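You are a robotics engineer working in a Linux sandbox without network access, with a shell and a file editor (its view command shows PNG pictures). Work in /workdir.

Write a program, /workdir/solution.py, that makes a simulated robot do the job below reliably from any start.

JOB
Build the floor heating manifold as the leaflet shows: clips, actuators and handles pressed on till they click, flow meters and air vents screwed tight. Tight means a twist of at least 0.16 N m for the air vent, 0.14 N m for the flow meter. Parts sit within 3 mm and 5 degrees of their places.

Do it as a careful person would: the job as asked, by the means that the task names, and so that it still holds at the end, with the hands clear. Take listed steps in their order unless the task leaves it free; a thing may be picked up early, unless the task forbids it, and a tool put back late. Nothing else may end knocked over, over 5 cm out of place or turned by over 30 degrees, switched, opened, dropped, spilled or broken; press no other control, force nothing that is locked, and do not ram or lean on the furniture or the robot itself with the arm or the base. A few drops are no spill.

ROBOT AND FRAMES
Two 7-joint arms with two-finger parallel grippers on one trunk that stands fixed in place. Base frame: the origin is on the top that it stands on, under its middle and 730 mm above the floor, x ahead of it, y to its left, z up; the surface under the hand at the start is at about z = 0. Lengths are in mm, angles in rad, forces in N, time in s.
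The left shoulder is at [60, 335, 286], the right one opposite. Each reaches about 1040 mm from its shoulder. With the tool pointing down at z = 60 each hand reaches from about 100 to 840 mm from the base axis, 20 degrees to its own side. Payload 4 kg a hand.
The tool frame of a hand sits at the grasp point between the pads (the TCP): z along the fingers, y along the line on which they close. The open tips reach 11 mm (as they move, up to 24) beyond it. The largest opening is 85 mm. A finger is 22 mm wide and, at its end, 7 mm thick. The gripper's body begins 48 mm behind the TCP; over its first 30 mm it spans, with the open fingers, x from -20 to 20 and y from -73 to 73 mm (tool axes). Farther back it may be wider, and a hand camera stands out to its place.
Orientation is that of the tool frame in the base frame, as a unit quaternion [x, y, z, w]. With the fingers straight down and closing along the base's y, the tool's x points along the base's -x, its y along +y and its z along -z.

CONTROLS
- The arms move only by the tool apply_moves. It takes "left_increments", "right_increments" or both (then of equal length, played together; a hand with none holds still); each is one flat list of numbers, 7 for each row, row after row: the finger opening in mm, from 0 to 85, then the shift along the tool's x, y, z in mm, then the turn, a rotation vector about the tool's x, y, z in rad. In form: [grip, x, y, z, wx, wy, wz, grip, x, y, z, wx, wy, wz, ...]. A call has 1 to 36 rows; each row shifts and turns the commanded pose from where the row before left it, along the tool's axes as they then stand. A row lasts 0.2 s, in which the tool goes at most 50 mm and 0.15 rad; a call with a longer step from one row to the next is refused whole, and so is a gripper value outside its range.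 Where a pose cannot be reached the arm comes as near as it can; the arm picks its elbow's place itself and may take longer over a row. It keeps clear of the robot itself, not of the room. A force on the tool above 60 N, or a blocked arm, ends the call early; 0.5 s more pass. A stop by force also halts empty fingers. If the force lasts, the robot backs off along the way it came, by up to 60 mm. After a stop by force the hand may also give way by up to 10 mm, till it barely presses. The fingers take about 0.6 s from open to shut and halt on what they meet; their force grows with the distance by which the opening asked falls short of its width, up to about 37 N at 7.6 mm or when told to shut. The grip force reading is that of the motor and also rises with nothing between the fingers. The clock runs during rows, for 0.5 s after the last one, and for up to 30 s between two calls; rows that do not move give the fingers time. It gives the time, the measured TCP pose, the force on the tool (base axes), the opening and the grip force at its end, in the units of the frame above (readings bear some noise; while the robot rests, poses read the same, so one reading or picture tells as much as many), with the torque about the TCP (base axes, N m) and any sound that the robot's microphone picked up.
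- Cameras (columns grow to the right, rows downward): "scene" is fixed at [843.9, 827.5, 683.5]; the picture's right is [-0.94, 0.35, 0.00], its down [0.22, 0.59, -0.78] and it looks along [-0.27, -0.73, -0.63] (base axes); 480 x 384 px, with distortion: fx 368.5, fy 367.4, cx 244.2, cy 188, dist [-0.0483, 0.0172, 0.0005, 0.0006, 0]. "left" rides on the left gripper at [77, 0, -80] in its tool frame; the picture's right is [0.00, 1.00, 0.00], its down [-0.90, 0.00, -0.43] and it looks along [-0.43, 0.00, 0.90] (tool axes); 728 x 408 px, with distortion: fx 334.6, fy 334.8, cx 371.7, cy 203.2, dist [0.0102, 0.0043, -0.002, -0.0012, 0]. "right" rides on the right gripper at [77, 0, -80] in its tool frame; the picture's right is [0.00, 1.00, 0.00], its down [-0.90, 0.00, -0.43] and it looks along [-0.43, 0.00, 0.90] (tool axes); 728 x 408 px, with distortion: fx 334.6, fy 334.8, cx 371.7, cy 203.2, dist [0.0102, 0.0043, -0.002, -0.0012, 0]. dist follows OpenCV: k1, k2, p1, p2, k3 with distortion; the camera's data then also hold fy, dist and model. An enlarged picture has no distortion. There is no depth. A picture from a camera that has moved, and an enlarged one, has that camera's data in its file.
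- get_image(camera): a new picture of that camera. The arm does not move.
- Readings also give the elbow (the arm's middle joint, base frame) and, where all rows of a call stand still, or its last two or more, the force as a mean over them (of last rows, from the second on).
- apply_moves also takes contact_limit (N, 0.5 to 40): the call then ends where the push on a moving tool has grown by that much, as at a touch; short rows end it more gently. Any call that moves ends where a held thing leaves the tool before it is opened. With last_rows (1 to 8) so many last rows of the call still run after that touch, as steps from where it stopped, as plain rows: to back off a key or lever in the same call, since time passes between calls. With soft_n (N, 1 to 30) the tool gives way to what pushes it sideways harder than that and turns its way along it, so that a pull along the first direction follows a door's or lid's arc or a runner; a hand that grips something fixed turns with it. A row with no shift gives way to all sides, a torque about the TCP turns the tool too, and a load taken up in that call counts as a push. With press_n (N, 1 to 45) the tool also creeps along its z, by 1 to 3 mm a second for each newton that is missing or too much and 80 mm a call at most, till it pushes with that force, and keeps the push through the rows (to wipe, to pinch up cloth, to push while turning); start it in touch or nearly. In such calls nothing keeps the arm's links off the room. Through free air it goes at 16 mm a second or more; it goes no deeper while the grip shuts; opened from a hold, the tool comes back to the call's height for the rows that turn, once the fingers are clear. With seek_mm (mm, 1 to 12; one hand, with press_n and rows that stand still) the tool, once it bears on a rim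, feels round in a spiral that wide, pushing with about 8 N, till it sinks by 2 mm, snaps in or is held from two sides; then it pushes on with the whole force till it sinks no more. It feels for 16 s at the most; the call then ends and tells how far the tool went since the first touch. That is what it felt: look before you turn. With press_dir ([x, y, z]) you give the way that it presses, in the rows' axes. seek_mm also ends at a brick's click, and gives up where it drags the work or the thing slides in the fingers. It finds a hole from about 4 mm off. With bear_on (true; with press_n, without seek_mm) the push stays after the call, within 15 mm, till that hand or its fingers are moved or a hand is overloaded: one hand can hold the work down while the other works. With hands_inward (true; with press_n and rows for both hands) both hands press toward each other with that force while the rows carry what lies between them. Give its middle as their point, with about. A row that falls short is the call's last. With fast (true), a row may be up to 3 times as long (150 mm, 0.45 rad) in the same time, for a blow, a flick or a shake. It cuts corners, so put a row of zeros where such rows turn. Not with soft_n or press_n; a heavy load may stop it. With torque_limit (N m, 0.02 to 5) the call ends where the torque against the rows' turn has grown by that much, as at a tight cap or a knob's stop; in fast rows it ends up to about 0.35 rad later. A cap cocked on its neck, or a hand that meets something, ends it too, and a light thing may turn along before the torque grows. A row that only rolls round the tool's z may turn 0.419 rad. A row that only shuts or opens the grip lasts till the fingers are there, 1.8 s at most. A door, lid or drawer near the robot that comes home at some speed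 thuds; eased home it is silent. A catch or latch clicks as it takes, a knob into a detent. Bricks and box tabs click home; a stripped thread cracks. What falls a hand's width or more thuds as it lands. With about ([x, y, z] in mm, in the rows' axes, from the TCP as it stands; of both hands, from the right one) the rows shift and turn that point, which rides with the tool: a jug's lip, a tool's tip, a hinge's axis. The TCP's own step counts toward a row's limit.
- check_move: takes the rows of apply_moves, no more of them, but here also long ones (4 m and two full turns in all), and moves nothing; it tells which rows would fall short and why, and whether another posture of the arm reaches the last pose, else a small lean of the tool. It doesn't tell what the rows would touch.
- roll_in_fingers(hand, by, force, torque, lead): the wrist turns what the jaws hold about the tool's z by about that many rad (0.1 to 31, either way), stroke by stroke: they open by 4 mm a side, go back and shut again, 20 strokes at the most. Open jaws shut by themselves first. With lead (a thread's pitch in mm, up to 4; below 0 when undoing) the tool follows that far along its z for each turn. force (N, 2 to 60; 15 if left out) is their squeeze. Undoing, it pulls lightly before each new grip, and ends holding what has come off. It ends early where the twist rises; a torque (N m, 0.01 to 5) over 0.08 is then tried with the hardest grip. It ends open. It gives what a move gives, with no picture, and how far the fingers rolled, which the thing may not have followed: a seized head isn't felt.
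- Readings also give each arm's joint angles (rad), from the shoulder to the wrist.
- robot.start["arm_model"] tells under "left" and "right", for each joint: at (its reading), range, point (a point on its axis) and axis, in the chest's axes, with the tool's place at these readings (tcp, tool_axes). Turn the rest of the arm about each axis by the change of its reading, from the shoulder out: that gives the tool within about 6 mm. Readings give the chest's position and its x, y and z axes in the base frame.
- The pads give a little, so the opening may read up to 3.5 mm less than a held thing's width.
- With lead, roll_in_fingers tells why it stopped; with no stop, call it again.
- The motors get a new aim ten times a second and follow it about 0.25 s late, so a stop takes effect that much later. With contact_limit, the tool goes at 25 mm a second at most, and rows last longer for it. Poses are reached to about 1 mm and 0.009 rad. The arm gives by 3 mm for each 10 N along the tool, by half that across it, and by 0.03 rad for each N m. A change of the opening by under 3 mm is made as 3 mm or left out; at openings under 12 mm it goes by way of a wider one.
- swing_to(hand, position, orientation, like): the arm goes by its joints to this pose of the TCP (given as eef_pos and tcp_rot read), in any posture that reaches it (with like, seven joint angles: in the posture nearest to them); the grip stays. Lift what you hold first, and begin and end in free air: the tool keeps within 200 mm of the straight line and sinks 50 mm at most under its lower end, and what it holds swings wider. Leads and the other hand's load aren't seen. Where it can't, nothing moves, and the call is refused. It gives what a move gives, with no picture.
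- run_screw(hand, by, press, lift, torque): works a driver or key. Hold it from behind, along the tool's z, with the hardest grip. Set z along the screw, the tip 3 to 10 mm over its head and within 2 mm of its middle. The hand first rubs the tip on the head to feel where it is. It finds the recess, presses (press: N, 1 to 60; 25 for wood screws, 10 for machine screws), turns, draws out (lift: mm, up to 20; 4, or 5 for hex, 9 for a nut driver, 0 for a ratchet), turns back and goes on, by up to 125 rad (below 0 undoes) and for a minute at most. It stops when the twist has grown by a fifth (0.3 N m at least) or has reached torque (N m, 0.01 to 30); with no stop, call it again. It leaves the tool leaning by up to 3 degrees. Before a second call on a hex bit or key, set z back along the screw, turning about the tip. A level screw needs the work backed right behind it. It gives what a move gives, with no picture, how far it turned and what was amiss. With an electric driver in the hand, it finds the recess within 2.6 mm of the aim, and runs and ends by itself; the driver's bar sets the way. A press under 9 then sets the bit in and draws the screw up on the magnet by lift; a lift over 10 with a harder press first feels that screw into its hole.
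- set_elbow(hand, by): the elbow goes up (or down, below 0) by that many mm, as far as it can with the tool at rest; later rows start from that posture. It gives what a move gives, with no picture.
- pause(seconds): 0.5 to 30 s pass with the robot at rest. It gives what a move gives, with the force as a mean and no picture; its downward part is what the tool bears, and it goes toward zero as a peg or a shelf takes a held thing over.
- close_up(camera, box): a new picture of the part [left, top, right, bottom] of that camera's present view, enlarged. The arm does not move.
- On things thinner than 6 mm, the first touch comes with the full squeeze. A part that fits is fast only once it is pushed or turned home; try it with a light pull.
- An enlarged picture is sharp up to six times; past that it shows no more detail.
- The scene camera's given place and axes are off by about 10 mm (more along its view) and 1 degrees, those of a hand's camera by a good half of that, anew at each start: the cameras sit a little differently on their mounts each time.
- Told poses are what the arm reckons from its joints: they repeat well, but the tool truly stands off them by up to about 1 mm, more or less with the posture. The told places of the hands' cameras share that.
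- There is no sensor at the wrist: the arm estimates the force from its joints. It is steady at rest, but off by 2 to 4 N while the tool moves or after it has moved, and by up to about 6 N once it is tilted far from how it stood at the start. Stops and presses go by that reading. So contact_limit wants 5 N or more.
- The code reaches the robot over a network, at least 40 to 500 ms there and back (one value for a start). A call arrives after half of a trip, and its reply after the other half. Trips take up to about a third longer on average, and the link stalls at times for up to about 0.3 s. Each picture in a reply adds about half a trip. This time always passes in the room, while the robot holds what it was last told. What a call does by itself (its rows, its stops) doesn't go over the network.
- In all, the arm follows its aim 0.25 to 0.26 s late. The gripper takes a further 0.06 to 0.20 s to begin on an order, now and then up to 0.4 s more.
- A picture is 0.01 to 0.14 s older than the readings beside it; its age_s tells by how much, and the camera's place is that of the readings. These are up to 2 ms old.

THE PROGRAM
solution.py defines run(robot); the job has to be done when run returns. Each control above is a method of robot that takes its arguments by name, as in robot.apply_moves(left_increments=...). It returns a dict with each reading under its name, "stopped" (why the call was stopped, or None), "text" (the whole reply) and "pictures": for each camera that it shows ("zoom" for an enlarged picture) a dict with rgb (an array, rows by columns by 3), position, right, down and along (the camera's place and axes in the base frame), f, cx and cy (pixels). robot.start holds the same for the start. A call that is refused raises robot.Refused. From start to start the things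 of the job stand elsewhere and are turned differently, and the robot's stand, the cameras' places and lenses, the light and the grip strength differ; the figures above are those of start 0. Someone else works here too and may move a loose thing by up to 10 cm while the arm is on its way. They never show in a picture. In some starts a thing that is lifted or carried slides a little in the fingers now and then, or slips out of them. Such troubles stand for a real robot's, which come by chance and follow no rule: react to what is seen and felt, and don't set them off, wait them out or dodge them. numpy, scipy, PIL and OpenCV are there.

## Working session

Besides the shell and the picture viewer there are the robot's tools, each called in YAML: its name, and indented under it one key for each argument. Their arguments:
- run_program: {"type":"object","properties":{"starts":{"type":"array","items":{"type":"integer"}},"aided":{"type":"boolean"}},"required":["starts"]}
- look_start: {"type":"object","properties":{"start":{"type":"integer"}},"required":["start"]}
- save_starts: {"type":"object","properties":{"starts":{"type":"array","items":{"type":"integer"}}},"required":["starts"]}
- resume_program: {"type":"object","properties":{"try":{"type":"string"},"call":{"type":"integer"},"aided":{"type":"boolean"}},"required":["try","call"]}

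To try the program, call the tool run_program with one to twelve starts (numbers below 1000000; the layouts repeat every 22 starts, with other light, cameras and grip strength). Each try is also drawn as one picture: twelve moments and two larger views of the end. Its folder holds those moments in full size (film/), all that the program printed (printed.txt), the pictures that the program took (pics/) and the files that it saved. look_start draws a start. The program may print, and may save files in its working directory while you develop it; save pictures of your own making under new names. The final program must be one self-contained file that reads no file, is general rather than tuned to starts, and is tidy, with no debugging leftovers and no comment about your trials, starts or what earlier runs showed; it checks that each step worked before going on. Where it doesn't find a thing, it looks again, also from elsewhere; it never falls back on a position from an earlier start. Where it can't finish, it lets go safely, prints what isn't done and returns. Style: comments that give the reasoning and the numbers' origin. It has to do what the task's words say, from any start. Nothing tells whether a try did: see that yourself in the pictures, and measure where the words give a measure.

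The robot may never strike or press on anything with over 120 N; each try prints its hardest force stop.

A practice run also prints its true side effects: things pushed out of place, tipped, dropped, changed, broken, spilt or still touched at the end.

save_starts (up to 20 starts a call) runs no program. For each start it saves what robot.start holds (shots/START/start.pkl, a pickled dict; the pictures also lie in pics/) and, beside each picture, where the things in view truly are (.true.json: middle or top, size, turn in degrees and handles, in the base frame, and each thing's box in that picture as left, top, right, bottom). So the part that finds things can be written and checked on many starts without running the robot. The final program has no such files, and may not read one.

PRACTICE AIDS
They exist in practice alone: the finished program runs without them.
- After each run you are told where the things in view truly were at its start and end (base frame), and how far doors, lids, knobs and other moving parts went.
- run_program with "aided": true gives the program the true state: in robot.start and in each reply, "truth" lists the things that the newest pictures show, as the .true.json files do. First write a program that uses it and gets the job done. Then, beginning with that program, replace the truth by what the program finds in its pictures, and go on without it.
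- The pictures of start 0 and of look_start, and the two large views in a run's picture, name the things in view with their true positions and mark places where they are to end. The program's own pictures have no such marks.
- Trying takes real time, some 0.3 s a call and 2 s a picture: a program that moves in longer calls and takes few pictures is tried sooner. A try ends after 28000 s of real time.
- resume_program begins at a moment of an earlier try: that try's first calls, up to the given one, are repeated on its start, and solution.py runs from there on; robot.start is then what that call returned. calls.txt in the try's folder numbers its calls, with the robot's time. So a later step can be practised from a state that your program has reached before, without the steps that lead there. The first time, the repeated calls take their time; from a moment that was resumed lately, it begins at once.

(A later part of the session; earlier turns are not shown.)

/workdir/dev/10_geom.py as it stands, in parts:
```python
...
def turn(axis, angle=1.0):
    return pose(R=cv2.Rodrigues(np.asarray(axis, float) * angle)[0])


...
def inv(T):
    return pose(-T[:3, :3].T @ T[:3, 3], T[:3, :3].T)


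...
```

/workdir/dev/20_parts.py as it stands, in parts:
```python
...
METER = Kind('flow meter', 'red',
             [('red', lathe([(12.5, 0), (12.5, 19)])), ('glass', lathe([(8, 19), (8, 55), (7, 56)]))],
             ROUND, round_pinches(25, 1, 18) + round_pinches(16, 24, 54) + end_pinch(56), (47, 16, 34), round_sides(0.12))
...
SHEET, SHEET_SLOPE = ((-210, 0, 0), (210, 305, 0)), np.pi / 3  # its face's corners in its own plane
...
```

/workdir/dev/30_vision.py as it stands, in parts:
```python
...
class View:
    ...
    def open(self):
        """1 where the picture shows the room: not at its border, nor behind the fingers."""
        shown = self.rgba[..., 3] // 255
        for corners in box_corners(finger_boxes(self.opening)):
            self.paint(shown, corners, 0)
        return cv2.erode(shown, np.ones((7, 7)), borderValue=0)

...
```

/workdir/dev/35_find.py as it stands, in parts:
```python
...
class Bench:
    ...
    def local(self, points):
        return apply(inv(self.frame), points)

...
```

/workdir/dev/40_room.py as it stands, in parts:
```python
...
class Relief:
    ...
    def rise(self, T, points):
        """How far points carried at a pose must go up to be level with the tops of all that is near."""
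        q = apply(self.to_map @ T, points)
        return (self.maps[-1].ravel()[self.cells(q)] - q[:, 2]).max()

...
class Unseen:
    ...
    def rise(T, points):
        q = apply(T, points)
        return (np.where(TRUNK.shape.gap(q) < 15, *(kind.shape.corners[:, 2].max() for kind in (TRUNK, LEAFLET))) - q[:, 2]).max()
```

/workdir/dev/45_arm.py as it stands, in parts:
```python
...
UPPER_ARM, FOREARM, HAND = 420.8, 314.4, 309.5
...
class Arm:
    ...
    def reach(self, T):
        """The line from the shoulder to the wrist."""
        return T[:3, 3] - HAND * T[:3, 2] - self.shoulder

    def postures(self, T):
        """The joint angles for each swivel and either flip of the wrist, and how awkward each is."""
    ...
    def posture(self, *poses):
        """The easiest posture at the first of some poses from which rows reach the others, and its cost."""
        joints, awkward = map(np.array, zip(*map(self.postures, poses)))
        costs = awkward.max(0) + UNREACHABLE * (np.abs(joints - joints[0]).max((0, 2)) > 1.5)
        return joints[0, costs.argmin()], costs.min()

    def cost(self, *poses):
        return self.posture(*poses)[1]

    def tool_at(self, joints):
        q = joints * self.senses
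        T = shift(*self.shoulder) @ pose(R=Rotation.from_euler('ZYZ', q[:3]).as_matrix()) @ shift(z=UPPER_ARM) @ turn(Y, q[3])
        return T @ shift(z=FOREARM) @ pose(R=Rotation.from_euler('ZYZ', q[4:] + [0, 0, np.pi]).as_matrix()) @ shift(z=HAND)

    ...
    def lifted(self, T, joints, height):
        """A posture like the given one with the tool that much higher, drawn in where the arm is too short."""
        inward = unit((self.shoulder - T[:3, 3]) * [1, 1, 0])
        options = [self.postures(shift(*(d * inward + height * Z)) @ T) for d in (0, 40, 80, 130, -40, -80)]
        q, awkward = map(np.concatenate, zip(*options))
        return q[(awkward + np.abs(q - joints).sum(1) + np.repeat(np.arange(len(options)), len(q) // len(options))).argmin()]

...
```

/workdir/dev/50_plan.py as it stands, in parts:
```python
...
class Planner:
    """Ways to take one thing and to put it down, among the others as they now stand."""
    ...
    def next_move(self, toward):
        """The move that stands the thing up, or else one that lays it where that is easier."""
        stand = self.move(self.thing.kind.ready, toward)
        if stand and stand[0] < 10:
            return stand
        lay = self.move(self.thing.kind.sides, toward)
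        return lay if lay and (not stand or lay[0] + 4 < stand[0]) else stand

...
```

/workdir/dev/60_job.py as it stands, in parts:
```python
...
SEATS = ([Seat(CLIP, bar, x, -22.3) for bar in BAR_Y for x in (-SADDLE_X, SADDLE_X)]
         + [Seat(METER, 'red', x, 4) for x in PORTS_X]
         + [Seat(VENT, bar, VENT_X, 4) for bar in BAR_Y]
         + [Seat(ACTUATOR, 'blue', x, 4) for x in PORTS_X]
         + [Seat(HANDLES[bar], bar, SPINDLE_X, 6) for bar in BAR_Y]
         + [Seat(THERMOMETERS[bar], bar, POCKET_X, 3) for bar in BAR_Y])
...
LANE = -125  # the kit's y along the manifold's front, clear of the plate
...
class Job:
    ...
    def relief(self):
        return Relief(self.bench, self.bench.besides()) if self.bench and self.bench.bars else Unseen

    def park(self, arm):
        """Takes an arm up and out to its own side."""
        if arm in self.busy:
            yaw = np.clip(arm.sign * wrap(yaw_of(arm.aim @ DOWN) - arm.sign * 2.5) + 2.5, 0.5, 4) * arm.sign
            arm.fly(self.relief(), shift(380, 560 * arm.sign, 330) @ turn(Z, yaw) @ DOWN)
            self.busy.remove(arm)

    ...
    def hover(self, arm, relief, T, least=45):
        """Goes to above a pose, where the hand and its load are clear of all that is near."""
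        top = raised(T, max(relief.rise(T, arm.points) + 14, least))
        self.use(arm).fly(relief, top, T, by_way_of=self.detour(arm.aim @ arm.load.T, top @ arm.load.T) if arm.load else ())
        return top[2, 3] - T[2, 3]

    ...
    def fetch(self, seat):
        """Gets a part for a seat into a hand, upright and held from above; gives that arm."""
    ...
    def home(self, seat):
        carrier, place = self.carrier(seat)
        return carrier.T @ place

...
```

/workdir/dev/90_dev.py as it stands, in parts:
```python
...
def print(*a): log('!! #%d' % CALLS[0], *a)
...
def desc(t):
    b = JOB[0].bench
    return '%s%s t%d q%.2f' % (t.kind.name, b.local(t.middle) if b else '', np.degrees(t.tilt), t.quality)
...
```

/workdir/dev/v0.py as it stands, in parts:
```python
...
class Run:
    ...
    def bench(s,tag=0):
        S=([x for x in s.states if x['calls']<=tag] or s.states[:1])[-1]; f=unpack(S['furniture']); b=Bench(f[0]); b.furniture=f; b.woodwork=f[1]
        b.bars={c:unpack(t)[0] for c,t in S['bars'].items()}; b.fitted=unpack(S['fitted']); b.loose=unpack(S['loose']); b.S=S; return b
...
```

View /workdir/v/m1.png

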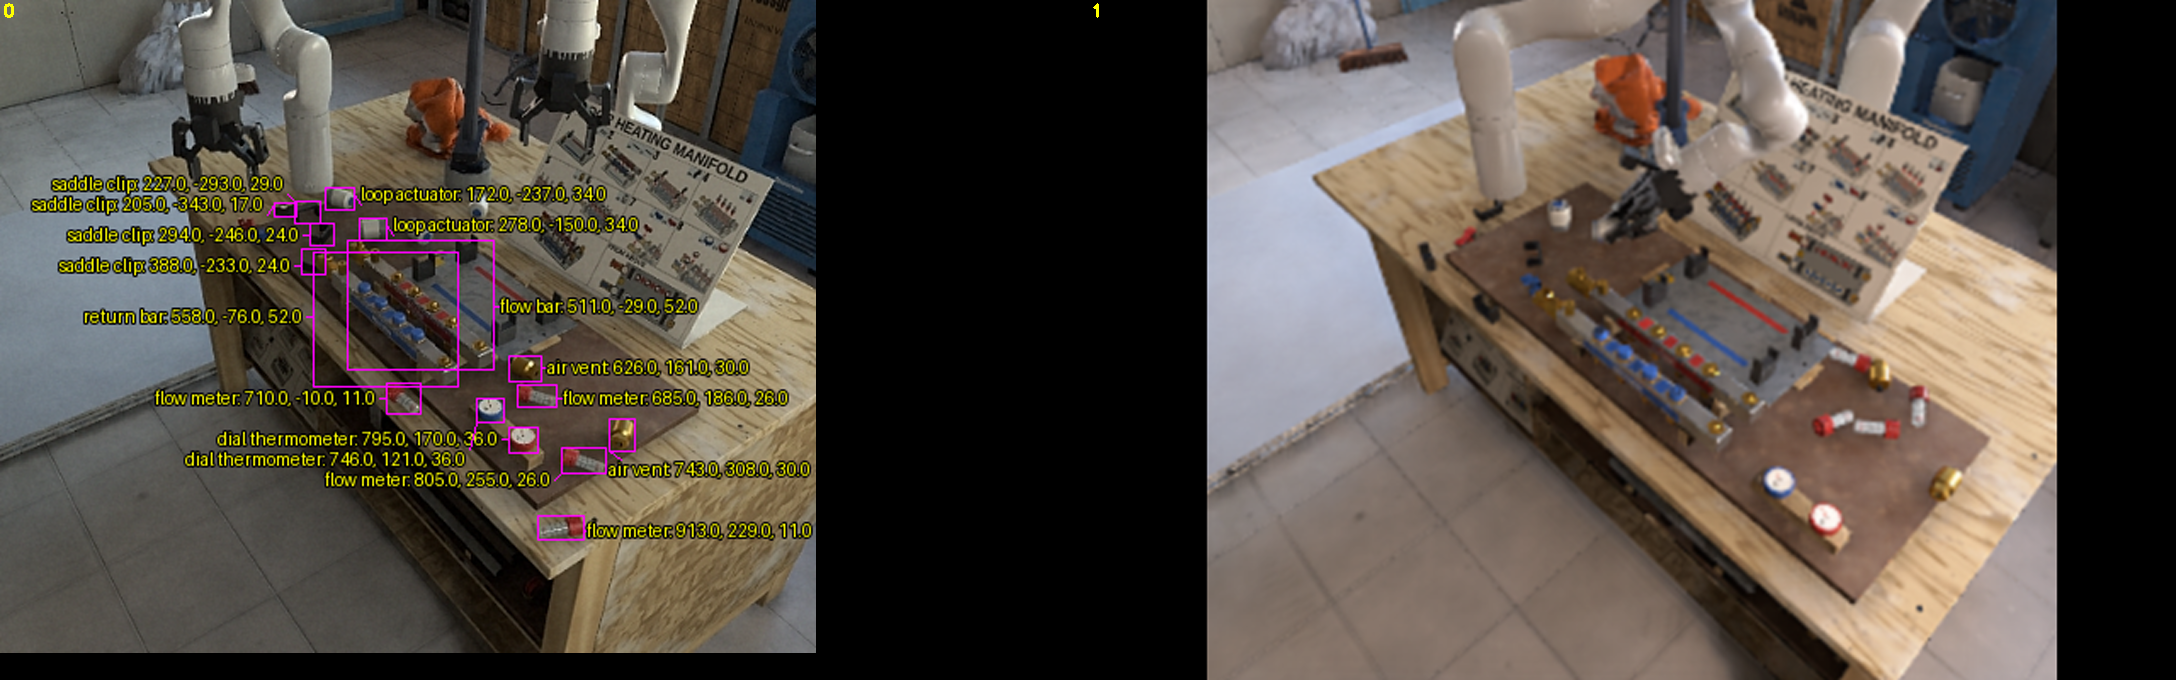

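```bash
cd /workdir && cat > dev/t33.py <<'E'
exec(open('dev/v0.py').read())
class Fake:
    start={f'{s}_{n}':v for s in('left','right') for n,v in (('eef_pos',[400,0,300]),('tcp_rot',[0,1,0,0]),('joint angles',[0]*7),('contact_force',[0]*3),('ft_torque',[0]*3),('opening',85))}
arms={s:Arm(Fake,s) for s in('left','right')}
for name in sys.argv[1:]:
    R=Run(name); print(name)
    for t,r in R.raw.items():
        a=arms[r['side']]; line=a.reach(r['tool']); span=np.linalg.norm(line)
        lift=np.arccos((span**2+UPPER_ARM**2-FOREARM**2)/(2*span*UPPER_ARM)) if span<735 else 0
        lean=np.pi/2-np.arcsin(line[2]/span)-lift
        if len(sys.argv)==2 or lean<0.1: print(t,r['side'],r['tool'][:3,3].round(),'wrist',(line+a.shoulder).round(),'lean %.2f'%lean,a.posture(r['tool'])[0].round(1),'%.1f'%a.cost(r['tool']))
E
python3 dev/t33.py 027_start21; python3 dev/t33.py 027_start2{0,2,3,4,5,6,7,8,9} | cut -c1-150 | head -70; cat dev/t17.py
```

```text
027_start21
5 left [368. -47. 336.] wrist [368. -47. 645.] lean 0.43 [ 0.6  0.5 -0.5  1.2  0.2  1.5  1.7] 0.0
8 left [384. 118. 324.] wrist [384. 117. 634.] lean 0.20 [ 1.5  0.4  1.3  1.6 -0.4  1.4 -2.5] 0.3
11 left [383. -36. 323.] wrist [381. -35. 632.] lean 0.44 [ 0.6  0.5 -0.5  1.2  0.2  1.5  1.3] 0.0
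13 left [533. -37. 323.] wrist [534. -36. 632.] lean 0.76 [ 0.7  0.8  0.   0.7 -0.   1.7  0.1] 0.4
15 left [695. 366. 332.] wrist [634. 371. 636.] lean 0.67 [-0.2  0.7 -0.4  0.8  0.2  1.4 -0.8] 0.0
17 left [692. 213. 334.] wrist [631. 218. 637.] lean 0.70 [ 0.1  0.7 -0.3  0.8  0.3  1.5  0.5] 0.0
19 left [604. 210. 323.] wrist [604. 211. 633.] lean 0.62 [ 0.1  0.6 -0.4  0.9  0.2  1.6  2. ] 0.0
22 left [606. 362. 323.] wrist [606. 361. 633.] lean 0.59 [-0.2  0.6 -0.4  1.   0.2  1.6 -2.4] 0.0
25 right [392. 128. 323.] wrist [393. 128. 633.] lean 0.66 [ 0.8  0.7 -0.4  0.9  0.2  1.6  1.3] 0.0
27 right [498.  84. 339.] wrist [454.  42. 643.] lean 0.58 [ 0.6  0.6 -0.4  1.   0.2  1.4 -0.1] 0.0
29 right [544. -23. 323.] wrist [544. -24. 632.] lean 0.67 [ 0.4  0.7 -0.4  0.9  0.2  1.6 -1.5] 0.0
32 right [ 188. -196.  339.] wrist [ 230. -153.  642.] lean -0.14 [-0.9  0.4 -2.2  1.9  0.2  1.6  2.6] 0.1
35 right [ 296. -243.  323.] wrist [ 297. -243.  633.] lean -0.12 [-1.7  0.2 -2.3  1.9  0.2  1.4 -1.4] 0.0
37 right [298. -90. 323.] wrist [297. -90. 632.] lean 0.08 [-0.2  0.2 -1.2  1.7  0.2  1.4 -0.2] 0.0
39 right [212. -28. 310.] wrist [253.  17. 613.] lean 0.24 [ 0.5  0.3 -0.8  1.6  0.1  1.5  0.8] 0.0
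41 right [384.  -2. 134.] wrist [383.  -2. 444.] lean 0.55 [ 0.5  0.6 -0.5  1.7  0.3  0.9  0.5] 0.0
43 right [516.  90. 132.] wrist [516.  90. 442.] lean 0.89 [ 0.6  0.9 -0.3  1.   0.3  1.2 -1.7] 0.0
46 left [521. 138. 134.] wrist [520. 138. 444.] lean 0.62 [ 0.1  0.7 -0.4  1.6  0.3  1.   2.5] 0.0
48 left [432.   5. 134.] wrist [433.   4. 443.] lean 0.62 [ 0.5  0.7 -0.4  1.6  0.3  1.  -0.2] 0.0
50 left [307. -64. 130.] wrist [306. -64. 439.] lean 0.57 [ 0.7  0.6 -0.4  1.7  0.3  0.9 -0.3] 0.0
52 left [294. -55. 131.] wrist [294. -54. 440.] lean 0.54 [ 0.7  0.6 -0.5  1.7  0.3  0.9  1.8] 0.0
54 left [308. -49. 131.] wrist [308. -49. 440.] lean 0.55 [ 0.7  0.6 -0.5  1.7  0.3  0.9 -2.3] 0.0
56 left [ 297. -105.  135.] wrist [ 297. -106.  444.] lean 0.62 [ 0.8  0.7 -0.4  1.6  0.3  1.  -1.9] 0.0
58 left [ 290. -119.  135.] wrist [ 291. -119.  444.] lean 0.64 [ 0.9  0.7 -0.4  1.5  0.3  1.   0.2] 0.0
60 left [ 283. -106.  135.] wrist [ 282. -107.  444.] lean 0.61 [ 0.8  0.6 -0.4  1.6  0.3  1.   2.3] 0.0
64 right [289. -99.  89.] wrist [274. 138. 288.] lean 0.92 [ 1.3  0.9  0.3  1.6  0.2  1.4 -2.6] 0.2
027_start20
19 left [370. 390. 323.] wrist [368. 389. 633.] lean 0.02 [-1.4  0.5 -1.8  1.8  0.5  1.5  2.6] 0.3
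34 right [ 367. -262.  323.] wrist [ 367. -262.  632.] lean 0.02 [-1.1  0.2 -1.5  1.8  0.2  1.4  2.7] 0.1
027_start22
20 left [379. 395. 323.] wrist [380. 396. 632.] lean 0.05 [ 1.   0.2  1.4  1.8 -0.2  1.4 -2.7] 0.2
36 right [ 365. -263.  323.] wrist [ 365. -264.  632.] lean 0.02 [-1.1  0.3 -1.7  1.8  0.3  1.4  2.4] 0.1
027_start23
20 left [368. 400. 323.] wrist [369. 401. 632.] lean 0.03 [ 1.1  0.3  1.7  1.8 -0.3  1.4 -2.5] 0.3
36 right [ 367. -262.  324.] wrist [ 366. -261.  633.] lean 0.02 [-1.1  0.2 -1.5  1.8  0.2  1.4  2.7] 0.1
027_start24
19 left [356. 393. 323.] wrist [357. 392. 633.] lean -0.01 [-1.5  0.5 -1.9  1.8  0.5  1.5  2.6] 0.3
34 right [ 366. -263.  324.] wrist [ 366. -263.  634.] lean 0.02 [-1.1  0.2 -1.5  1.8  0.2  1.4  2.7] 0.1
027_start25
20 left [378. 390. 324.] wrist [378. 392. 633.] lean 0.04 [ 1.1  0.3  1.7  1.8 -0.4  1.4 -2.5] 0.3
36 right [ 366. -263.  324.] wrist [ 366. -262.  633.] lean 0.02 [-1.1  0.2 -1.5  1.8  0.2  1.4  2.7] 0.1
516 left [380. 398. 296.] wrist [381. 399. 606.] lean 0.07 [-1.4  0.5 -1.7  1.8  0.5  1.4  2.7] 0.3
525 right [ 378. -291.  295.] wrist [ 375. -292.  604.] lean 0.05 [-1.1  0.4 -1.6  1.9  0.4  1.3  2.5] 0.1
588 left [344. 332. 233.] wrist [343. 332. 542.] lean 0.04 [-1.3  0.2 -1.5  2.1  0.2  1.   1.3] 0.0
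604 right [ 280. -262.  232.] wrist [ 277. -260.  541.] lean -0.09 [-1.6  0.2 -2.1  2.2  0.2  1.   2.5] 0.4
610 right [ 344. -327.  233.] wrist [ 343. -328.  542.] lean 0.04 [-1.3  0.2 -1.5  2.1  0.2  1.  -1.9] 0.0
640 right [ 279. -491.  234.] wrist [ 280. -492.  543.] lean 0.00 [-0.6  0.  -0.   2.1  0.   1.  -2.5] 0.1
643 right [ 344. -429.  234.] wrist [ 343. -427.  543.] lean 0.07 [-1.5  0.2 -1.3  2.   0.2  1.1  1.6] 0.0
650 left [379. 397. 296.] wrist [380. 397. 606.] lean 0.07 [-1.4  0.5 -1.7  1.8  0.5  1.4  2.6] 0.3
659 right [ 379. -293.  295.] wrist [ 378. -292.  605.] lean 0.06 [-1.1  0.4 -1.6  1.8  0.4  1.3  2.5] 0.1
724 left [344. 333. 234.] wrist [345. 333. 543.] lean 0.04 [-1.3  0.2 -1.5  2.1  0.2  1.1  1.3] 0.0
740 right [ 279. -263.  231.] wrist [ 277. -261.  541.] lean -0.09 [-1.6  0.2 -2.1  2.2  0.2  1.   2.5] 0.5
746 right [ 344. -327.  233.] wrist [ 342. -329.  542.] lean 0.03 [-1.3  0.2 -1.5  2.1  0.2  1.  -1.9] 0.0
776 right [ 279. -492.  234.] wrist [ 279. -491.  543.] lean -0.00 [ 0.9  0.2  1.7  2.1 -0.2  1.  -2.2] 0.2
779 right [ 344. -428.  233.] wrist [ 346. -428.  543.] lean 0.08 [-1.4  0.2 -1.3  2.   0.2  1.1  1.6] 0.0
027_start26
20 left [370. 401. 322.] wrist [371. 403. 631.] lean 0.03 [ 1.1  0.2  1.5  1.8 -0.2  1.4 -2.7] 0.3
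36 right [ 367. -263.  323.] wrist [ 365. -263.  633.] lean 0.02 [-1.1  0.2 -1.6  1.8  0.2  1.4  2.7] 0.1
027_start27
20 left [370. 403. 323.] wrist [371. 404. 633.] lean 0.03 [ 1.1  0.3  1.7  1.8 -0.3  1.4 -2.5] 0.3
36 right [ 367. -262.  324.] wrist [ 367. -261.  633.] lean 0.02 [-1.1  0.2 -1.5  1.8  0.2  1.4  2.7] 0.1
027_start28
31 right [ 186. -195.  337.] wrist [ 229. -152.  641.] lean -0.14 [-0.9  0.4 -2.2  1.9  0.2  1.6  2.6] 0.1
33 right [ 296. -243.  324.] wrist [ 295. -244.  633.] lean -0.13 [-1.8  0.2 -2.3  1.9  0.2  1.4 -1.4] 0.0
35 right [296. -91. 323.] wrist [297. -92. 632.] lean 0.08 [-0.2  0.2 -1.2  1.7  0.2  1.4 -0.2] 0.0
027_start29
19 left [367. 337. 323.] wrist [367. 338. 632.] lean 0.00 [-1.3  0.5 -1.9  1.8  0.5  1.5  2.5] 0.3
34 right [ 365. -311.  324.] wrist [ 365. -310.  633.] lean 0.00 [-1.3  0.3 -1.8  1.8  0.3  1.4  2.6] 0.1
# kinematic dry run of the whole job on a recorded survey
exec(open('dev/v0.py').read())
START=pickle.load(open(sorted(glob.glob('shots/*/start.pkl'))[0],'rb'))
class Fake:
    Refused=ValueError
    def __init__(s): s.start=START; s.rows=0; s.loaded=[]; s.swings=0
    def reply(s,a,T,w=None):
        q,c=a.postures(T); q=q[(np.abs(q-a.joints).sum(1)+c.clip(0,3)).argmin()]
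        return {a.side+'_'+k:v for k,v in dict(eef_pos=T[:3,3],tcp_rot=Rotation.from_matrix(T[:3,:3]).as_quat(),contact_force=[0,0,0],ft_torque=[0,0,0],opening=w).items()}|{a.side+'_joint angles':q,'stopped':None,'heard':'snap','fingers rolled':18}
    def apply_moves(s,**k):
        a=s.job.arms['right_increments' in k]; rows=np.reshape(k[a.side+'_increments'],(-1,7)); T=a.tool
        for r in rows:
            assert np.linalg.norm(r[1:4])<50 and np.linalg.norm(r[4:])<0.15, r
            T=T@nudge(r[1:]); s.rows+=1
            a.joints=s.reply(a,T)[a.side+'_joint angles']
            if a.load: s.loaded.append([*s.job.bench.local(apply(T,a.load.middle)),a.postures(T)[1].min()])
        return s.reply(a,T,rows[-1,0] or s.width)
    def swing_to(s,hand,position,orientation,like):
        a=s.job.arms[hand=='right']; a.joints=np.array(like); s.swings+=bool(a.load); return s.reply(a,pose(position,Rotation.from_quat(orientation).as_matrix()),a.opening)
    def roll_in_fingers(s,hand,**k):
        a=s.job.arms[hand=='right']; return s.reply(a,a.tool,a.opening)|{'stopped':'torque'}
import types; Arm.look=lambda a,*x: types.SimpleNamespace(pose=a.tool@Camera.TOLD)
def refine(t,*a,**k): t.quality=0.7; return 0.7
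Job.check_load=lambda *a,**k: None; Job.confirm=lambda *a: None; Job.seat_in=lambda j,v,s,p: j.home(s); Job.update=lambda *a: None
def search(*a): raise Hopeless('missing')
Job.search=search
_grip=Job.grip
def grip(j,a,t,g,*x): j.robot.width=g.width; return _grip(j,a,t,g,*x)
Job.grip=grip
_low=Arm.low_way; LOW=[]
def low(a,*x):
    r=_low(a,*x); LOW.append(r is not None); return r
Arm.low_way=low
for name in sys.argv[1:]:
    r=Run(name); b=r.bench(0); f=Fake(); j=f.job=Job(f); j.bench=b; t0=time.time(); LOW.clear()
    for t in b.bars.values(): t.checked=True
    for a in j.arms: a.to_leaflet=inv(b.furniture[-1].T@turn(X,SHEET_SLOPE))
    try: j.work()
    except Hopeless as e: print(e,j.to_do[0])
    L=np.array(f.loaded); P=apply(b.frame,L[:,:3])
    print(name,'rows',f.rows,'loaded',len(L),'z pct',np.percentile(L[:,2],[25,50,75,95,100]).round(),'over manifold',b.within(P,MANIFOLD).sum(),'off mat',(~b.within(P,MAT,20)).sum(),'low ok',sum(LOW),len(LOW),'swings',f.swings,'awk %.1f'%L[:,3].max(),'%.0fs'%(time.time()-t0),flush=True)
    np.save('v/path_%s.npy'%name,L)
```

```bash
cd /workdir && cat > dev/t34.py <<'E'
exec(open('dev/t17.py').read().split('for name in sys.argv')[0])
name,tag=sys.argv[1],int(sys.argv[2])
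r=Run(name); b=r.bench(tag); f=Fake(); j=f.job=Job(f); j.bench=b
j.bars_to_do=b.S['bars_to_do']; j.to_do=[SEATS[i] for i in b.S['to_do']]; b.reserved=(-280, 220), (LANE, 130)
for a in j.arms: a.to_leaflet=inv(b.furniture[-1].T@turn(X,SHEET_SLOPE))
raw=r.raw[max(t for t in r.raw if t<=tag)]; a=j.arms[raw['side']=='right']; j.busy=[a]
a.tool=a.aim=raw['tool']; a.joints=a.posture(a.tool)[0]; print(a.joints,b.local(a.tool[:3,3]),[desc(t,b) for t in b.loose if t.kind is j.to_do[0].kind], desc(b.furniture[-1],b))
_route=Arm.route
def route(s,relief,T,goal):
    try: return _route(s,relief,T,goal)
    except Stuck:
        print('NO WAY',s.joints,goal,b.local(s.aim[:3,3]),b.local(T[:3,3]))
        points, ends = s.points, ((s.aim, s.joints), (T, goal))
        for more in (-np.inf, 8, 40, 90, 160, 250):
            level = max(s.aim[2, 3], T[2, 3]) + more
            route = [s.joints, *(s.lifted(W, q, level - W[2, 3]) for W, q in ends if level > W[2, 3] + 10), goal]
            legs = [[s.tool_at(q) for q in np.linspace(a, b, int(np.abs(a - b).max() / 0.02) + 2)] for a, b in zip(route, route[1:])]
            print(more,*route,[np.round([relief.rise(W,points) for W in leg[::max(1,len(leg)//5)]]) for leg in legs])
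        raise
Arm.route=route
try: j.fetch(j.to_do[0])
except (Stuck,Hopeless) as e: print(e)
E
OMP_NUM_THREADS=1 python3 dev/t34.py 027_start24 500;  OMP_NUM_THREADS=1 python3 dev/t34.py 027_start29 353; grep -A3 "#353 update" runs/027_start29/log.txt | cut -c1-200; grep -n swing runs/027_start24/log.txt runs/027_start29/log.txt
```

```text
[ 0.43  0.52 -0.52  1.92  0.48  0.61  1.38] [-65.92  69.34 127.7 ] [] leaflet[-29.9 228.  132. ] t0 q0.00
missing
[-0.15  0.5  -0.54  1.99  0.49  0.57  1.91] [208.7  -41.37 123.7 ] ['flow meter[208.9 -68.5  26.3] t96 q0.71'] leaflet[ 24.8 241.  132. ] t0 q0.00
  #353 update [208.9 -68.5] flow meter[203.  -69.3  26.3] t96 q0.74; air vent[238.9 -47.1  30. ] t90 q0.57; air vent[287.7 -99.9  30. ] t90 q0.69
  take l flow meter[203.  -69.3  26.3] t96 q0.74 w16/32 c1.7 lean 19 z 45.8
!! #354 flow meter at -75 mm on the flow bar: there is no free way
== #355 fetch flow meter at -75 mm on the flow bar (cpu 117, pics 96, 2652 s, sim 1103)
runs/027_start24/log.txt:19:   swing r [ 1.3  1.2 -0.1  0.6  0.7  1.5  1.3] [ 1.3  1.2 -0.3  0.5  0.9  1.6  1.2]
runs/027_start24/log.txt:344:== end #509 cpu 156 pics 134 {'apply_moves': 1920, 'sim': 1367, 'get_image': 74, 'close_up': 63, 'swing_to': 2, 'roll_in_fingers': 839} 396 MB
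runs/027_start29/log.txt:336:   swing l [ 0.1  0.3 -0.2  2.3  1.2  0.2  1.1] [-0.3  0.4 -0.7  2.3  1.4  0.4  0.9]
runs/027_start29/log.txt:568:== end #796 cpu 186 pics 206 {'apply_moves': 3313, 'sim': 2326, 'get_image': 108, 'close_up': 154, 'roll_in_fingers': 1717, 'swing_to': 2} 398 MB
```

```bash
cd /workdir && cat >> dev/t34.py <<'E'
print('--- all postures', a.side)
raw=r.raw[max(t for t in r.raw if t<=tag)]
for q,c in zip(*a.postures(raw['tool'])):
    if q[5]<0: continue
    a.tool=a.aim=raw['tool']; a.joints=q; j.busy=[a]; a.load=None; a.grip=85
    try:
        if len(sys.argv)>3: j.park(a)
        else:
            a.grip=32; t=[t for t in r.bench(355).loose if t.kind is METER][0]; t.checked=True; b.loose=r.bench(355).loose; t=[t for t in b.loose if t.kind is METER][0]
            m=Planner(b,j.arms,t).next_move(j.home(j.to_do[0])[:3,3]); j.hover(m[1],j.relief(),t.T@m[2].tool)
        print('ok',q,c)
    except Stuck as e: print(e,q,c)
E
OMP_NUM_THREADS=1 python3 dev/t34.py 027_start24 500 park | cut -c1-330 | head -30;  OMP_NUM_THREADS=1 python3 dev/t34.py 027_start29 353 | cut -c1-330 | head -30
```

```text
[ 0.43  0.52 -0.52  1.92  0.48  0.61  1.38] [-65.92  69.34 127.7 ] [] leaflet[-29.9 228.  132. ] t0 q0.00
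missing
--- all postures left
ok [ 1.55  0.79  1.21  1.92 -1.03  0.94  2.74] 0.8148660725784597
ok [ 1.42  0.63  0.92  1.92 -0.8   0.75  2.55] 0.26943951023931956
ok [ 1.17  0.52  0.52  1.92 -0.45  0.61  2.23] 0.16471975511965975
ok [0.8  0.47 0.   1.92 0.01 0.55 1.8 ] 0.06
NO WAY [ 0.43  0.52 -0.52  1.92  0.48  0.61  1.38] [-1.55  0.55 -1.53  1.56  0.55  1.56  2.63] [-65.92  69.34 127.7 ] [491.88  73.49 330.  ]
-inf [ 0.43  0.52 -0.52  1.92  0.48  0.61  1.38] [-1.55  0.55 -1.53  1.56  0.55  1.56  2.63] [array([ -31.,   -1.,  -95., -206., -256.])]
8 [ 0.43  0.52 -0.52  1.92  0.48  0.61  1.38] [ 0.24  0.29 -0.76  1.52  0.25  1.23  1.6 ] [-1.55  0.55 -1.53  1.56  0.55  1.56  2.63] [array([ -31.,  -11.,  -50.,  -91., -134., -235.]), array([-242., -171., -226., -290., -295., -319.])]
40 [ 0.43  0.52 -0.52  1.92  0.48  0.61  1.38] [ 0.24  0.27 -0.76  1.43  0.23  1.32  1.61] [-1.54  0.52 -1.54  1.45  0.52  1.66  2.66] [-1.55  0.55 -1.53  1.56  0.55  1.56  2.63] [array([ -31.,  -15.,  -61., -109., -158., -267.]), array([-274., -205., -262., -328., -335.]), array([-359., -352., -346., -339., -332., -326., -319.]
90 [ 0.43  0.52 -0.52  1.92  0.48  0.61  1.38] [ 0.29  0.27 -0.73  1.27  0.22  1.48  1.64] [-1.49  0.49 -1.53  1.29  0.5   1.8   2.71] [-1.55  0.55 -1.53  1.56  0.55  1.56  2.63] [array([ -31.,  -25.,  -84., -145., -208.]), array([-324., -256., -313., -379., -385.]), array([-409., -389., -370., -351., -332.])]
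160 [ 0.43  0.52 -0.52  1.92  0.48  0.61  1.38] [ 0.42  0.29 -0.6   0.99  0.21  1.71  1.67] [-1.54  0.29 -1.38  1.14  0.31  1.93  2.89] [-1.55  0.55 -1.53  1.56  0.55  1.56  2.63] [array([ -31.,  -33., -109., -184., -254., -387.]), array([-394., -331., -393., -455., -459., -470.]), array([-479., -449., -419., -389., -360., -332.
250 [ 0.43  0.52 -0.52  1.92  0.48  0.61  1.38] [ 0.61  0.46 -0.69  0.39  0.45  2.15  1.69] [-1.15  0.38 -1.27  0.64  0.5   2.31  2.87] [-1.55  0.55 -1.53  1.56  0.55  1.56  2.63] [array([ -31.,  -81., -200., -298., -366., -453.]), array([-484., -422., -477., -548., -553.]), array([-569., -522., -473., -422., -372., -324.])]
there is no free way [ 0.43  0.52 -0.52  1.92  0.48  0.61  1.38] 0.04471975511965977
NO WAY [ 0.18  0.63 -0.92  1.92  0.82  0.76  1.07] [-1.55  0.55 -1.53  1.56  0.55  1.56  2.63] [-65.92  69.34 127.7 ] [491.88  73.49 330.  ]
-inf [ 0.18  0.63 -0.92  1.92  0.82  0.76  1.07] [-1.55  0.55 -1.53  1.56  0.55  1.56  2.63] [array([ -31.,  -28., -110., -213., -256., -314.])]
8 [ 0.18  0.63 -0.92  1.92  0.82  0.76  1.07] [-0.01  0.41 -1.21  1.52  0.47  1.3   1.4 ] [-1.55  0.55 -1.53  1.56  0.55  1.56  2.63] [array([ -31.,   -9.,  -47.,  -87., -126., -204.]), array([-242., -178., -239., -300., -303., -319.])]
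40 [ 0.18  0.63 -0.92  1.92  0.82  0.76  1.07] [-0.    0.4  -1.21  1.43  0.45  1.39  1.43] [-1.54  0.52 -1.54  1.45  0.52  1.66  2.66] [-1.55  0.55 -1.53  1.56  0.55  1.56  2.63] [array([ -31.,  -14.,  -59., -105., -152., -237.]), array([-274., -212., -274., -337., -341., -358.]), array([-359., -352., -346., -339., -332., -326.,
90 [ 0.18  0.63 -0.92  1.92  0.82  0.76  1.07] [ 0.04  0.37 -1.19  1.27  0.42  1.53  1.47] [-1.49  0.49 -1.53  1.29  0.5   1.8   2.71] [-1.55  0.55 -1.53  1.56  0.55  1.56  2.63] [array([ -31.,  -26.,  -85., -147., -210.]), array([-324., -262., -325., -387., -391., -409.]), array([-409., -389., -370., -351., -332.])]
160 [ 0.18  0.63 -0.92  1.92  0.82  0.76  1.07] [ 0.2   0.37 -1.06  0.99  0.41  1.76  1.54] [-1.54  0.29 -1.38  1.14  0.31  1.93  2.89] [-1.55  0.55 -1.53  1.56  0.55  1.56  2.63] [array([ -31.,  -36., -113., -186., -260., -394.]), array([-394., -334., -391., -461., -464., -479.]), array([-479., -449., -419., -389., -360., -332.
250 [ 0.18  0.63 -0.92  1.92  0.82  0.76  1.07] [ 0.55  0.49 -1.    0.39  0.67  2.18  1.63] [-1.15  0.38 -1.27  0.64  0.5   2.31  2.87] [-1.55  0.55 -1.53  1.56  0.55  1.56  2.63] [array([ -31.,  -82., -213., -311., -369., -453.]), array([-484., -424., -481., -551., -554., -569.]), array([-569., -522., -473., -422., -372., -324.
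there is no free way [ 0.18  0.63 -0.92  1.92  0.82  0.76  1.07] 0.14943951023931953
NO WAY [ 0.05  0.79 -1.21  1.92  1.05  0.95  0.88] [-1.55  0.55 -1.53  1.56  0.55  1.56  2.63] [-65.92  69.34 127.7 ] [491.88  73.49 330.  ]
-inf [ 0.05  0.79 -1.21  1.92  1.05  0.95  0.88] [-1.55  0.55 -1.53  1.56  0.55  1.56  2.63] [array([ -31.,  -43., -112., -216., -256., -312.])]
8 [ 0.05  0.79 -1.21  1.92  1.05  0.95  0.88] [-0.01  0.41 -1.21  1.52  0.47  1.3   1.4 ] [-1.55  0.55 -1.53  1.56  0.55  1.56  2.63] [array([ -31.,  -12.,  -54.,  -98., -145.]), array([-242., -178., -239., -300., -303., -319.])]
40 [ 0.05  0.79 -1.21  1.92  1.05  0.95  0.88] [-0.    0.4  -1.21  1.43  0.45  1.39  1.43] [-1.54  0.52 -1.54  1.45  0.52  1.66  2.66] [-1.55  0.55 -1.53  1.56  0.55  1.56  2.63] [array([ -31.,  -15.,  -62., -111., -163., -274.]), array([-274., -212., -274., -337., -341., -358.]), array([-359., -352., -346., -339., -332., -326.,
90 [ 0.05  0.79 -1.21  1.92  1.05  0.95  0.88] [ 0.04  0.37 -1.19  1.27  0.42  1.53  1.47] [-1.49  0.49 -1.53  1.29  0.5   1.8   2.71] [-1.55  0.55 -1.53  1.56  0.55  1.56  2.63] [array([ -31.,  -17.,  -67., -121., -177., -237.]), array([-324., -262., -325., -387., -391., -409.]), array([-409., -389., -370., -351., -332.])]
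160 [ 0.05  0.79 -1.21  1.92  1.05  0.95  0.88] [ 0.2   0.37 -1.06  0.99  0.41  1.76  1.54] [-1.54  0.29 -1.38  1.14  0.31  1.93  2.89] [-1.55  0.55 -1.53  1.56  0.55  1.56  2.63] [array([ -31.,  -27.,  -93., -165., -240., -355.]), array([-394., -334., -391., -461., -464., -479.]), array([-479., -449., -419., -389., -360., -332.
250 [ 0.05  0.79 -1.21  1.92  1.05  0.95  0.88] [ 0.51  0.53 -1.29  0.39  0.9   2.22  1.58] [-1.15  0.38 -1.27  0.64  0.5   2.31  2.87] [-1.55  0.55 -1.53  1.56  0.55  1.56  2.63] [array([ -31.,  -84., -217., -315., -370., -453.]), array([-484., -426., -483., -553., -555.]), array([-569., -522., -473., -422., -372., -324.])]
[-0.15  0.5  -0.54  1.99  0.49  0.57  1.91] [208.7  -41.37 123.7 ] ['flow meter[208.9 -68.5  26.3] t96 q0.71'] leaflet[ 24.8 241.  132. ] t0 q0.00
--- all postures left
NO WAY [ 1.02  0.78  1.23  1.99 -1.06  0.92 -2.94] [ 0.06  0.58  0.    1.94 -0.63  0.51  1.54] [208.7  -41.37 123.7 ] [200.03 -70.94  90.75]
-inf [ 1.02  0.78  1.23  1.99 -1.06  0.92 -2.94] [ 0.06  0.58  0.    1.94 -0.63  0.51  1.54] [array([-46., -19.,   0.,  11.,   5.])]
8 [ 1.02  0.78  1.23  1.99 -1.06  0.92 -2.94] [ 0.06  0.5  -0.    1.9  -0.53  0.61  1.42] [ 0.06  0.58  0.    1.94 -0.63  0.51  1.54] [array([-46., -25., -14., -13., -26., -37.]), array([-68., -33., -27., -21., -15., -10.,  -4., -27.])]
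40 [ 1.02  0.78  1.23  1.99 -1.06  0.92 -2.94] [ 1.25  0.66  1.5   2.17 -0.96  0.95 -2.9 ] [ 0.06  0.44 -0.    1.87 -0.47  0.69  1.34] [ 0.06  0.58  0.    1.94 -0.63  0.51  1.54] [array([ -46.,  -63.,  -85., -109., -116.]), array([-107.,  -75.,  -77.,  -57.,  -54.,  -89.]), array([-100.,  -54.,  -40.,  -25.,  -10.,  -27.])]
90 [ 1.02  0.78  1.23  1.99 -1.06  0.92 -2.94] [ 0.77  0.36  0.69  1.85 -0.33  0.83  2.69] [ 0.06  0.37  0.    1.79 -0.4   0.83  1.25] [ 0.06  0.58  0.    1.94 -0.63  0.51  1.54] [array([ -46.,  -61.,  -81.,  -85., -117., -140.]), array([-136., -135., -131., -134., -140., -149.]), array([-150.,  -97.,  -75.,  -52.,  -31.,  -10.]
160 [ 1.02  0.78  1.23  1.99 -1.06  0.92 -2.94] [ 0.86  0.29  0.8   1.71 -0.27  1.05  2.63] [ 0.06  0.29  0.    1.65 -0.34  1.03  1.16] [ 0.06  0.58  0.    1.94 -0.63  0.51  1.54] [array([ -46.,  -76.,  -74., -102., -174.]), array([-206., -204., -200., -205., -210.]), array([-220., -152., -115.,  -79.,  -43.,   -9.])]
250 [ 1.02  0.78  1.23  1.99 -1.06  0.92 -2.94] [ 0.91  0.24  0.87  1.47 -0.22  1.32  2.58] [ 0.06  0.24  0.    1.43 -0.3   1.29  1.06] [ 0.06  0.58  0.    1.94 -0.63  0.51  1.54] [array([ -46.,  -56.,  -91., -141., -212., -295.]), array([-296., -295., -290., -294., -299., -309.]), array([-310., -220., -165., -107.,  -47.,  -27.
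there is no free way [ 1.02  0.78  1.23  1.99 -1.06  0.92 -2.94] 1.784983802844644
NO WAY [ 0.89  0.62  0.94  1.99 -0.84  0.72 -3.13] [ 0.06  0.58  0.    1.94 -0.63  0.51  1.54] [208.7  -41.37 123.7 ] [200.03 -70.94  90.75]
-inf [ 0.89  0.62  0.94  1.99 -0.84  0.72 -3.13] [ 0.06  0.58  0.    1.94 -0.63  0.51  1.54] [array([-46., -32., -22.,  -7.,  -9.])]
8 [ 0.89  0.62  0.94  1.99 -0.84  0.72 -3.13] [ 0.06  0.5  -0.    1.9  -0.53  0.61  1.42] [ 0.06  0.58  0.    1.94 -0.63  0.51  1.54] [array([-46., -38., -38., -31., -27., -38.]), array([-68., -33., -27., -21., -15., -10.,  -4., -27.])]
40 [ 0.89  0.62  0.94  1.99 -0.84  0.72 -3.13] [ 1.25  0.66  1.5   2.17 -0.96  0.95 -2.9 ] [ 0.06  0.44 -0.    1.87 -0.47  0.69  1.34] [ 0.06  0.58  0.    1.94 -0.63  0.51  1.54] [array([ -46.,  -56.,  -75.,  -88., -107., -115.]), array([-107.,  -75.,  -77.,  -57.,  -54.,  -89.]), array([-100.,  -54.,  -40.,  -25.,  -10.,  -27.]
90 [ 0.89  0.62  0.94  1.99 -0.84  0.72 -3.13] [ 0.77  0.36  0.69  1.85 -0.33  0.83  2.69] [ 0.06  0.37  0.    1.79 -0.4   0.83  1.25] [ 0.06  0.58  0.    1.94 -0.63  0.51  1.54] [array([ -46.,  -69.,  -89.,  -81., -128., -136.]), array([-136., -135., -131., -134., -140., -149.]), array([-150.,  -97.,  -75.,  -52.,  -31.,  -10.]
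160 [ 0.89  0.62  0.94  1.99 -0.84  0.72 -3.13] [ 0.86  0.29  0.8   1.71 -0.27  1.05  2.63] [ 0.06  0.29  0.    1.65 -0.34  1.03  1.16] [ 0.06  0.58  0.    1.94 -0.63  0.51  1.54] [array([ -46.,  -52.,  -85., -107., -183., -209.]), array([-206., -204., -200., -205., -210.]), array([-220., -152., -115.,  -79.,  -43.,   -9.])]
250 [ 0.89  0.62  0.94  1.99 -0.84  0.72 -3.13] [ 0.91  0.24  0.87  1.47 -0.22  1.32  2.58] [ 0.06  0.24  0.    1.43 -0.3   1.29  1.06] [ 0.06  0.58  0.    1.94 -0.63  0.51  1.54] [array([ -46.,  -53., -103., -150., -217., -295.]), array([-296., -295., -290., -294., -299., -309.]), array([-310., -220., -165., -107.,  -47.,  -27.
there is no free way [ 0.89  0.62  0.94  1.99 -0.84  0.72 -3.13] 102.64701391404884
ok [ 0.64  0.5   0.54  1.99 -0.49  0.57  2.83] 1.0627564518879344
ok [ 0.25  0.45 -0.    1.99  0.    0.51  2.37] 0.06
NO WAY [-0.15  0.5  -0.54  1.99  0.49  0.57  1.91] [ 0.06  0.58  0.    1.94 -0.63  0.51  1.54] [208.7  -41.37 123.7 ] [200.03 -70.94  90.75]
-inf [-0.15  0.5  -0.54  1.99  0.49  0.57  1.91] [ 0.06  0.58  0.    1.94 -0.63  0.51  1.54] [array([-46., -39., -41., -32., -26.,   3.])]
8 [-0.15  0.5  -0.54  1.99  0.49  0.57  1.91] [ 0.06  0.5  -0.    1.9  -0.53  0.61  1.42] [ 0.06  0.58  0.    1.94 -0.63  0.51  1.54] [array([-46., -46., -47., -52., -55., -64.]), array([-68., -33., -27., -21., -15., -10.,  -4., -27.])]
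40 [-0.15  0.5  -0.54  1.99  0.49  0.57  1.91] [-0.2   0.43 -0.6   1.93  0.41  0.69  1.98] [ 0.06  0.44 -0.    1.87 -0.47  0.69  1.34] [ 0.06  0.58  0.    1.94 -0.63  0.51  1.54] [array([-46., -53., -59., -66., -73., -79., -86.]), array([-86., -84., -86., -88., -91.]), array([-100.,  -54.,  -40.,  -25.,  -10.,  -27.])]
90 [-0.15  0.5  -0.54  1.99  0.49  0.57  1.91] [-0.27  0.36 -0.69  1.85  0.34  0.84  2.05] [ 0.06  0.37  0.    1.79 -0.4   0.83  1.25] [ 0.06  0.58  0.    1.94 -0.63  0.51  1.54] [array([ -46.,  -69.,  -89., -108., -127.]), array([-136., -134., -132., -138., -141., -150.]), array([-150.,  -97.,  -75.,  -52.,  -31.,  -10.])]
160 [-0.15  0.5  -0.54  1.99  0.49  0.57  1.91] [-0.37  0.29 -0.8   1.71  0.27  1.05  2.11] [ 0.06  0.29  0.    1.65 -0.34  1.03  1.16] [ 0.06  0.58  0.    1.94 -0.63  0.51  1.54] [array([ -46.,  -82., -116., -149., -183.]), array([-206., -204., -200., -208., -210., -216.]), array([-220., -152., -115.,  -79.,  -43.,   -9.])]
250 [-0.15  0.5  -0.54  1.99  0.49  0.57  1.91] [-0.42  0.24 -0.87  1.47  0.22  1.32  2.17] [ 0.06  0.24  0.    1.43 -0.3   1.29  1.06] [ 0.06  0.58  0.    1.94 -0.63  0.51  1.54] [array([ -46.,  -93., -138., -185., -233., -280.]), array([-296., -294., -290., -298., -301., -308.]), array([-310., -220., -165., -107.,  -47.,  -27.
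there is no free way [-0.15  0.5  -0.54  1.99  0.49  0.57  1.91] 0.04471975511965977
NO WAY [-0.4   0.62 -0.94  1.99  0.84  0.73  1.59] [ 0.06  0.58  0.    1.94 -0.63  0.51  1.54] [208.7  -41.37 123.7 ] [200.03 -70.94  90.75]
-inf [-0.4   0.62 -0.94  1.99  0.84  0.73  1.59] [ 0.06  0.58  0.    1.94 -0.63  0.51  1.54] [array([-46., -29., -15., -19., -19.])]
```

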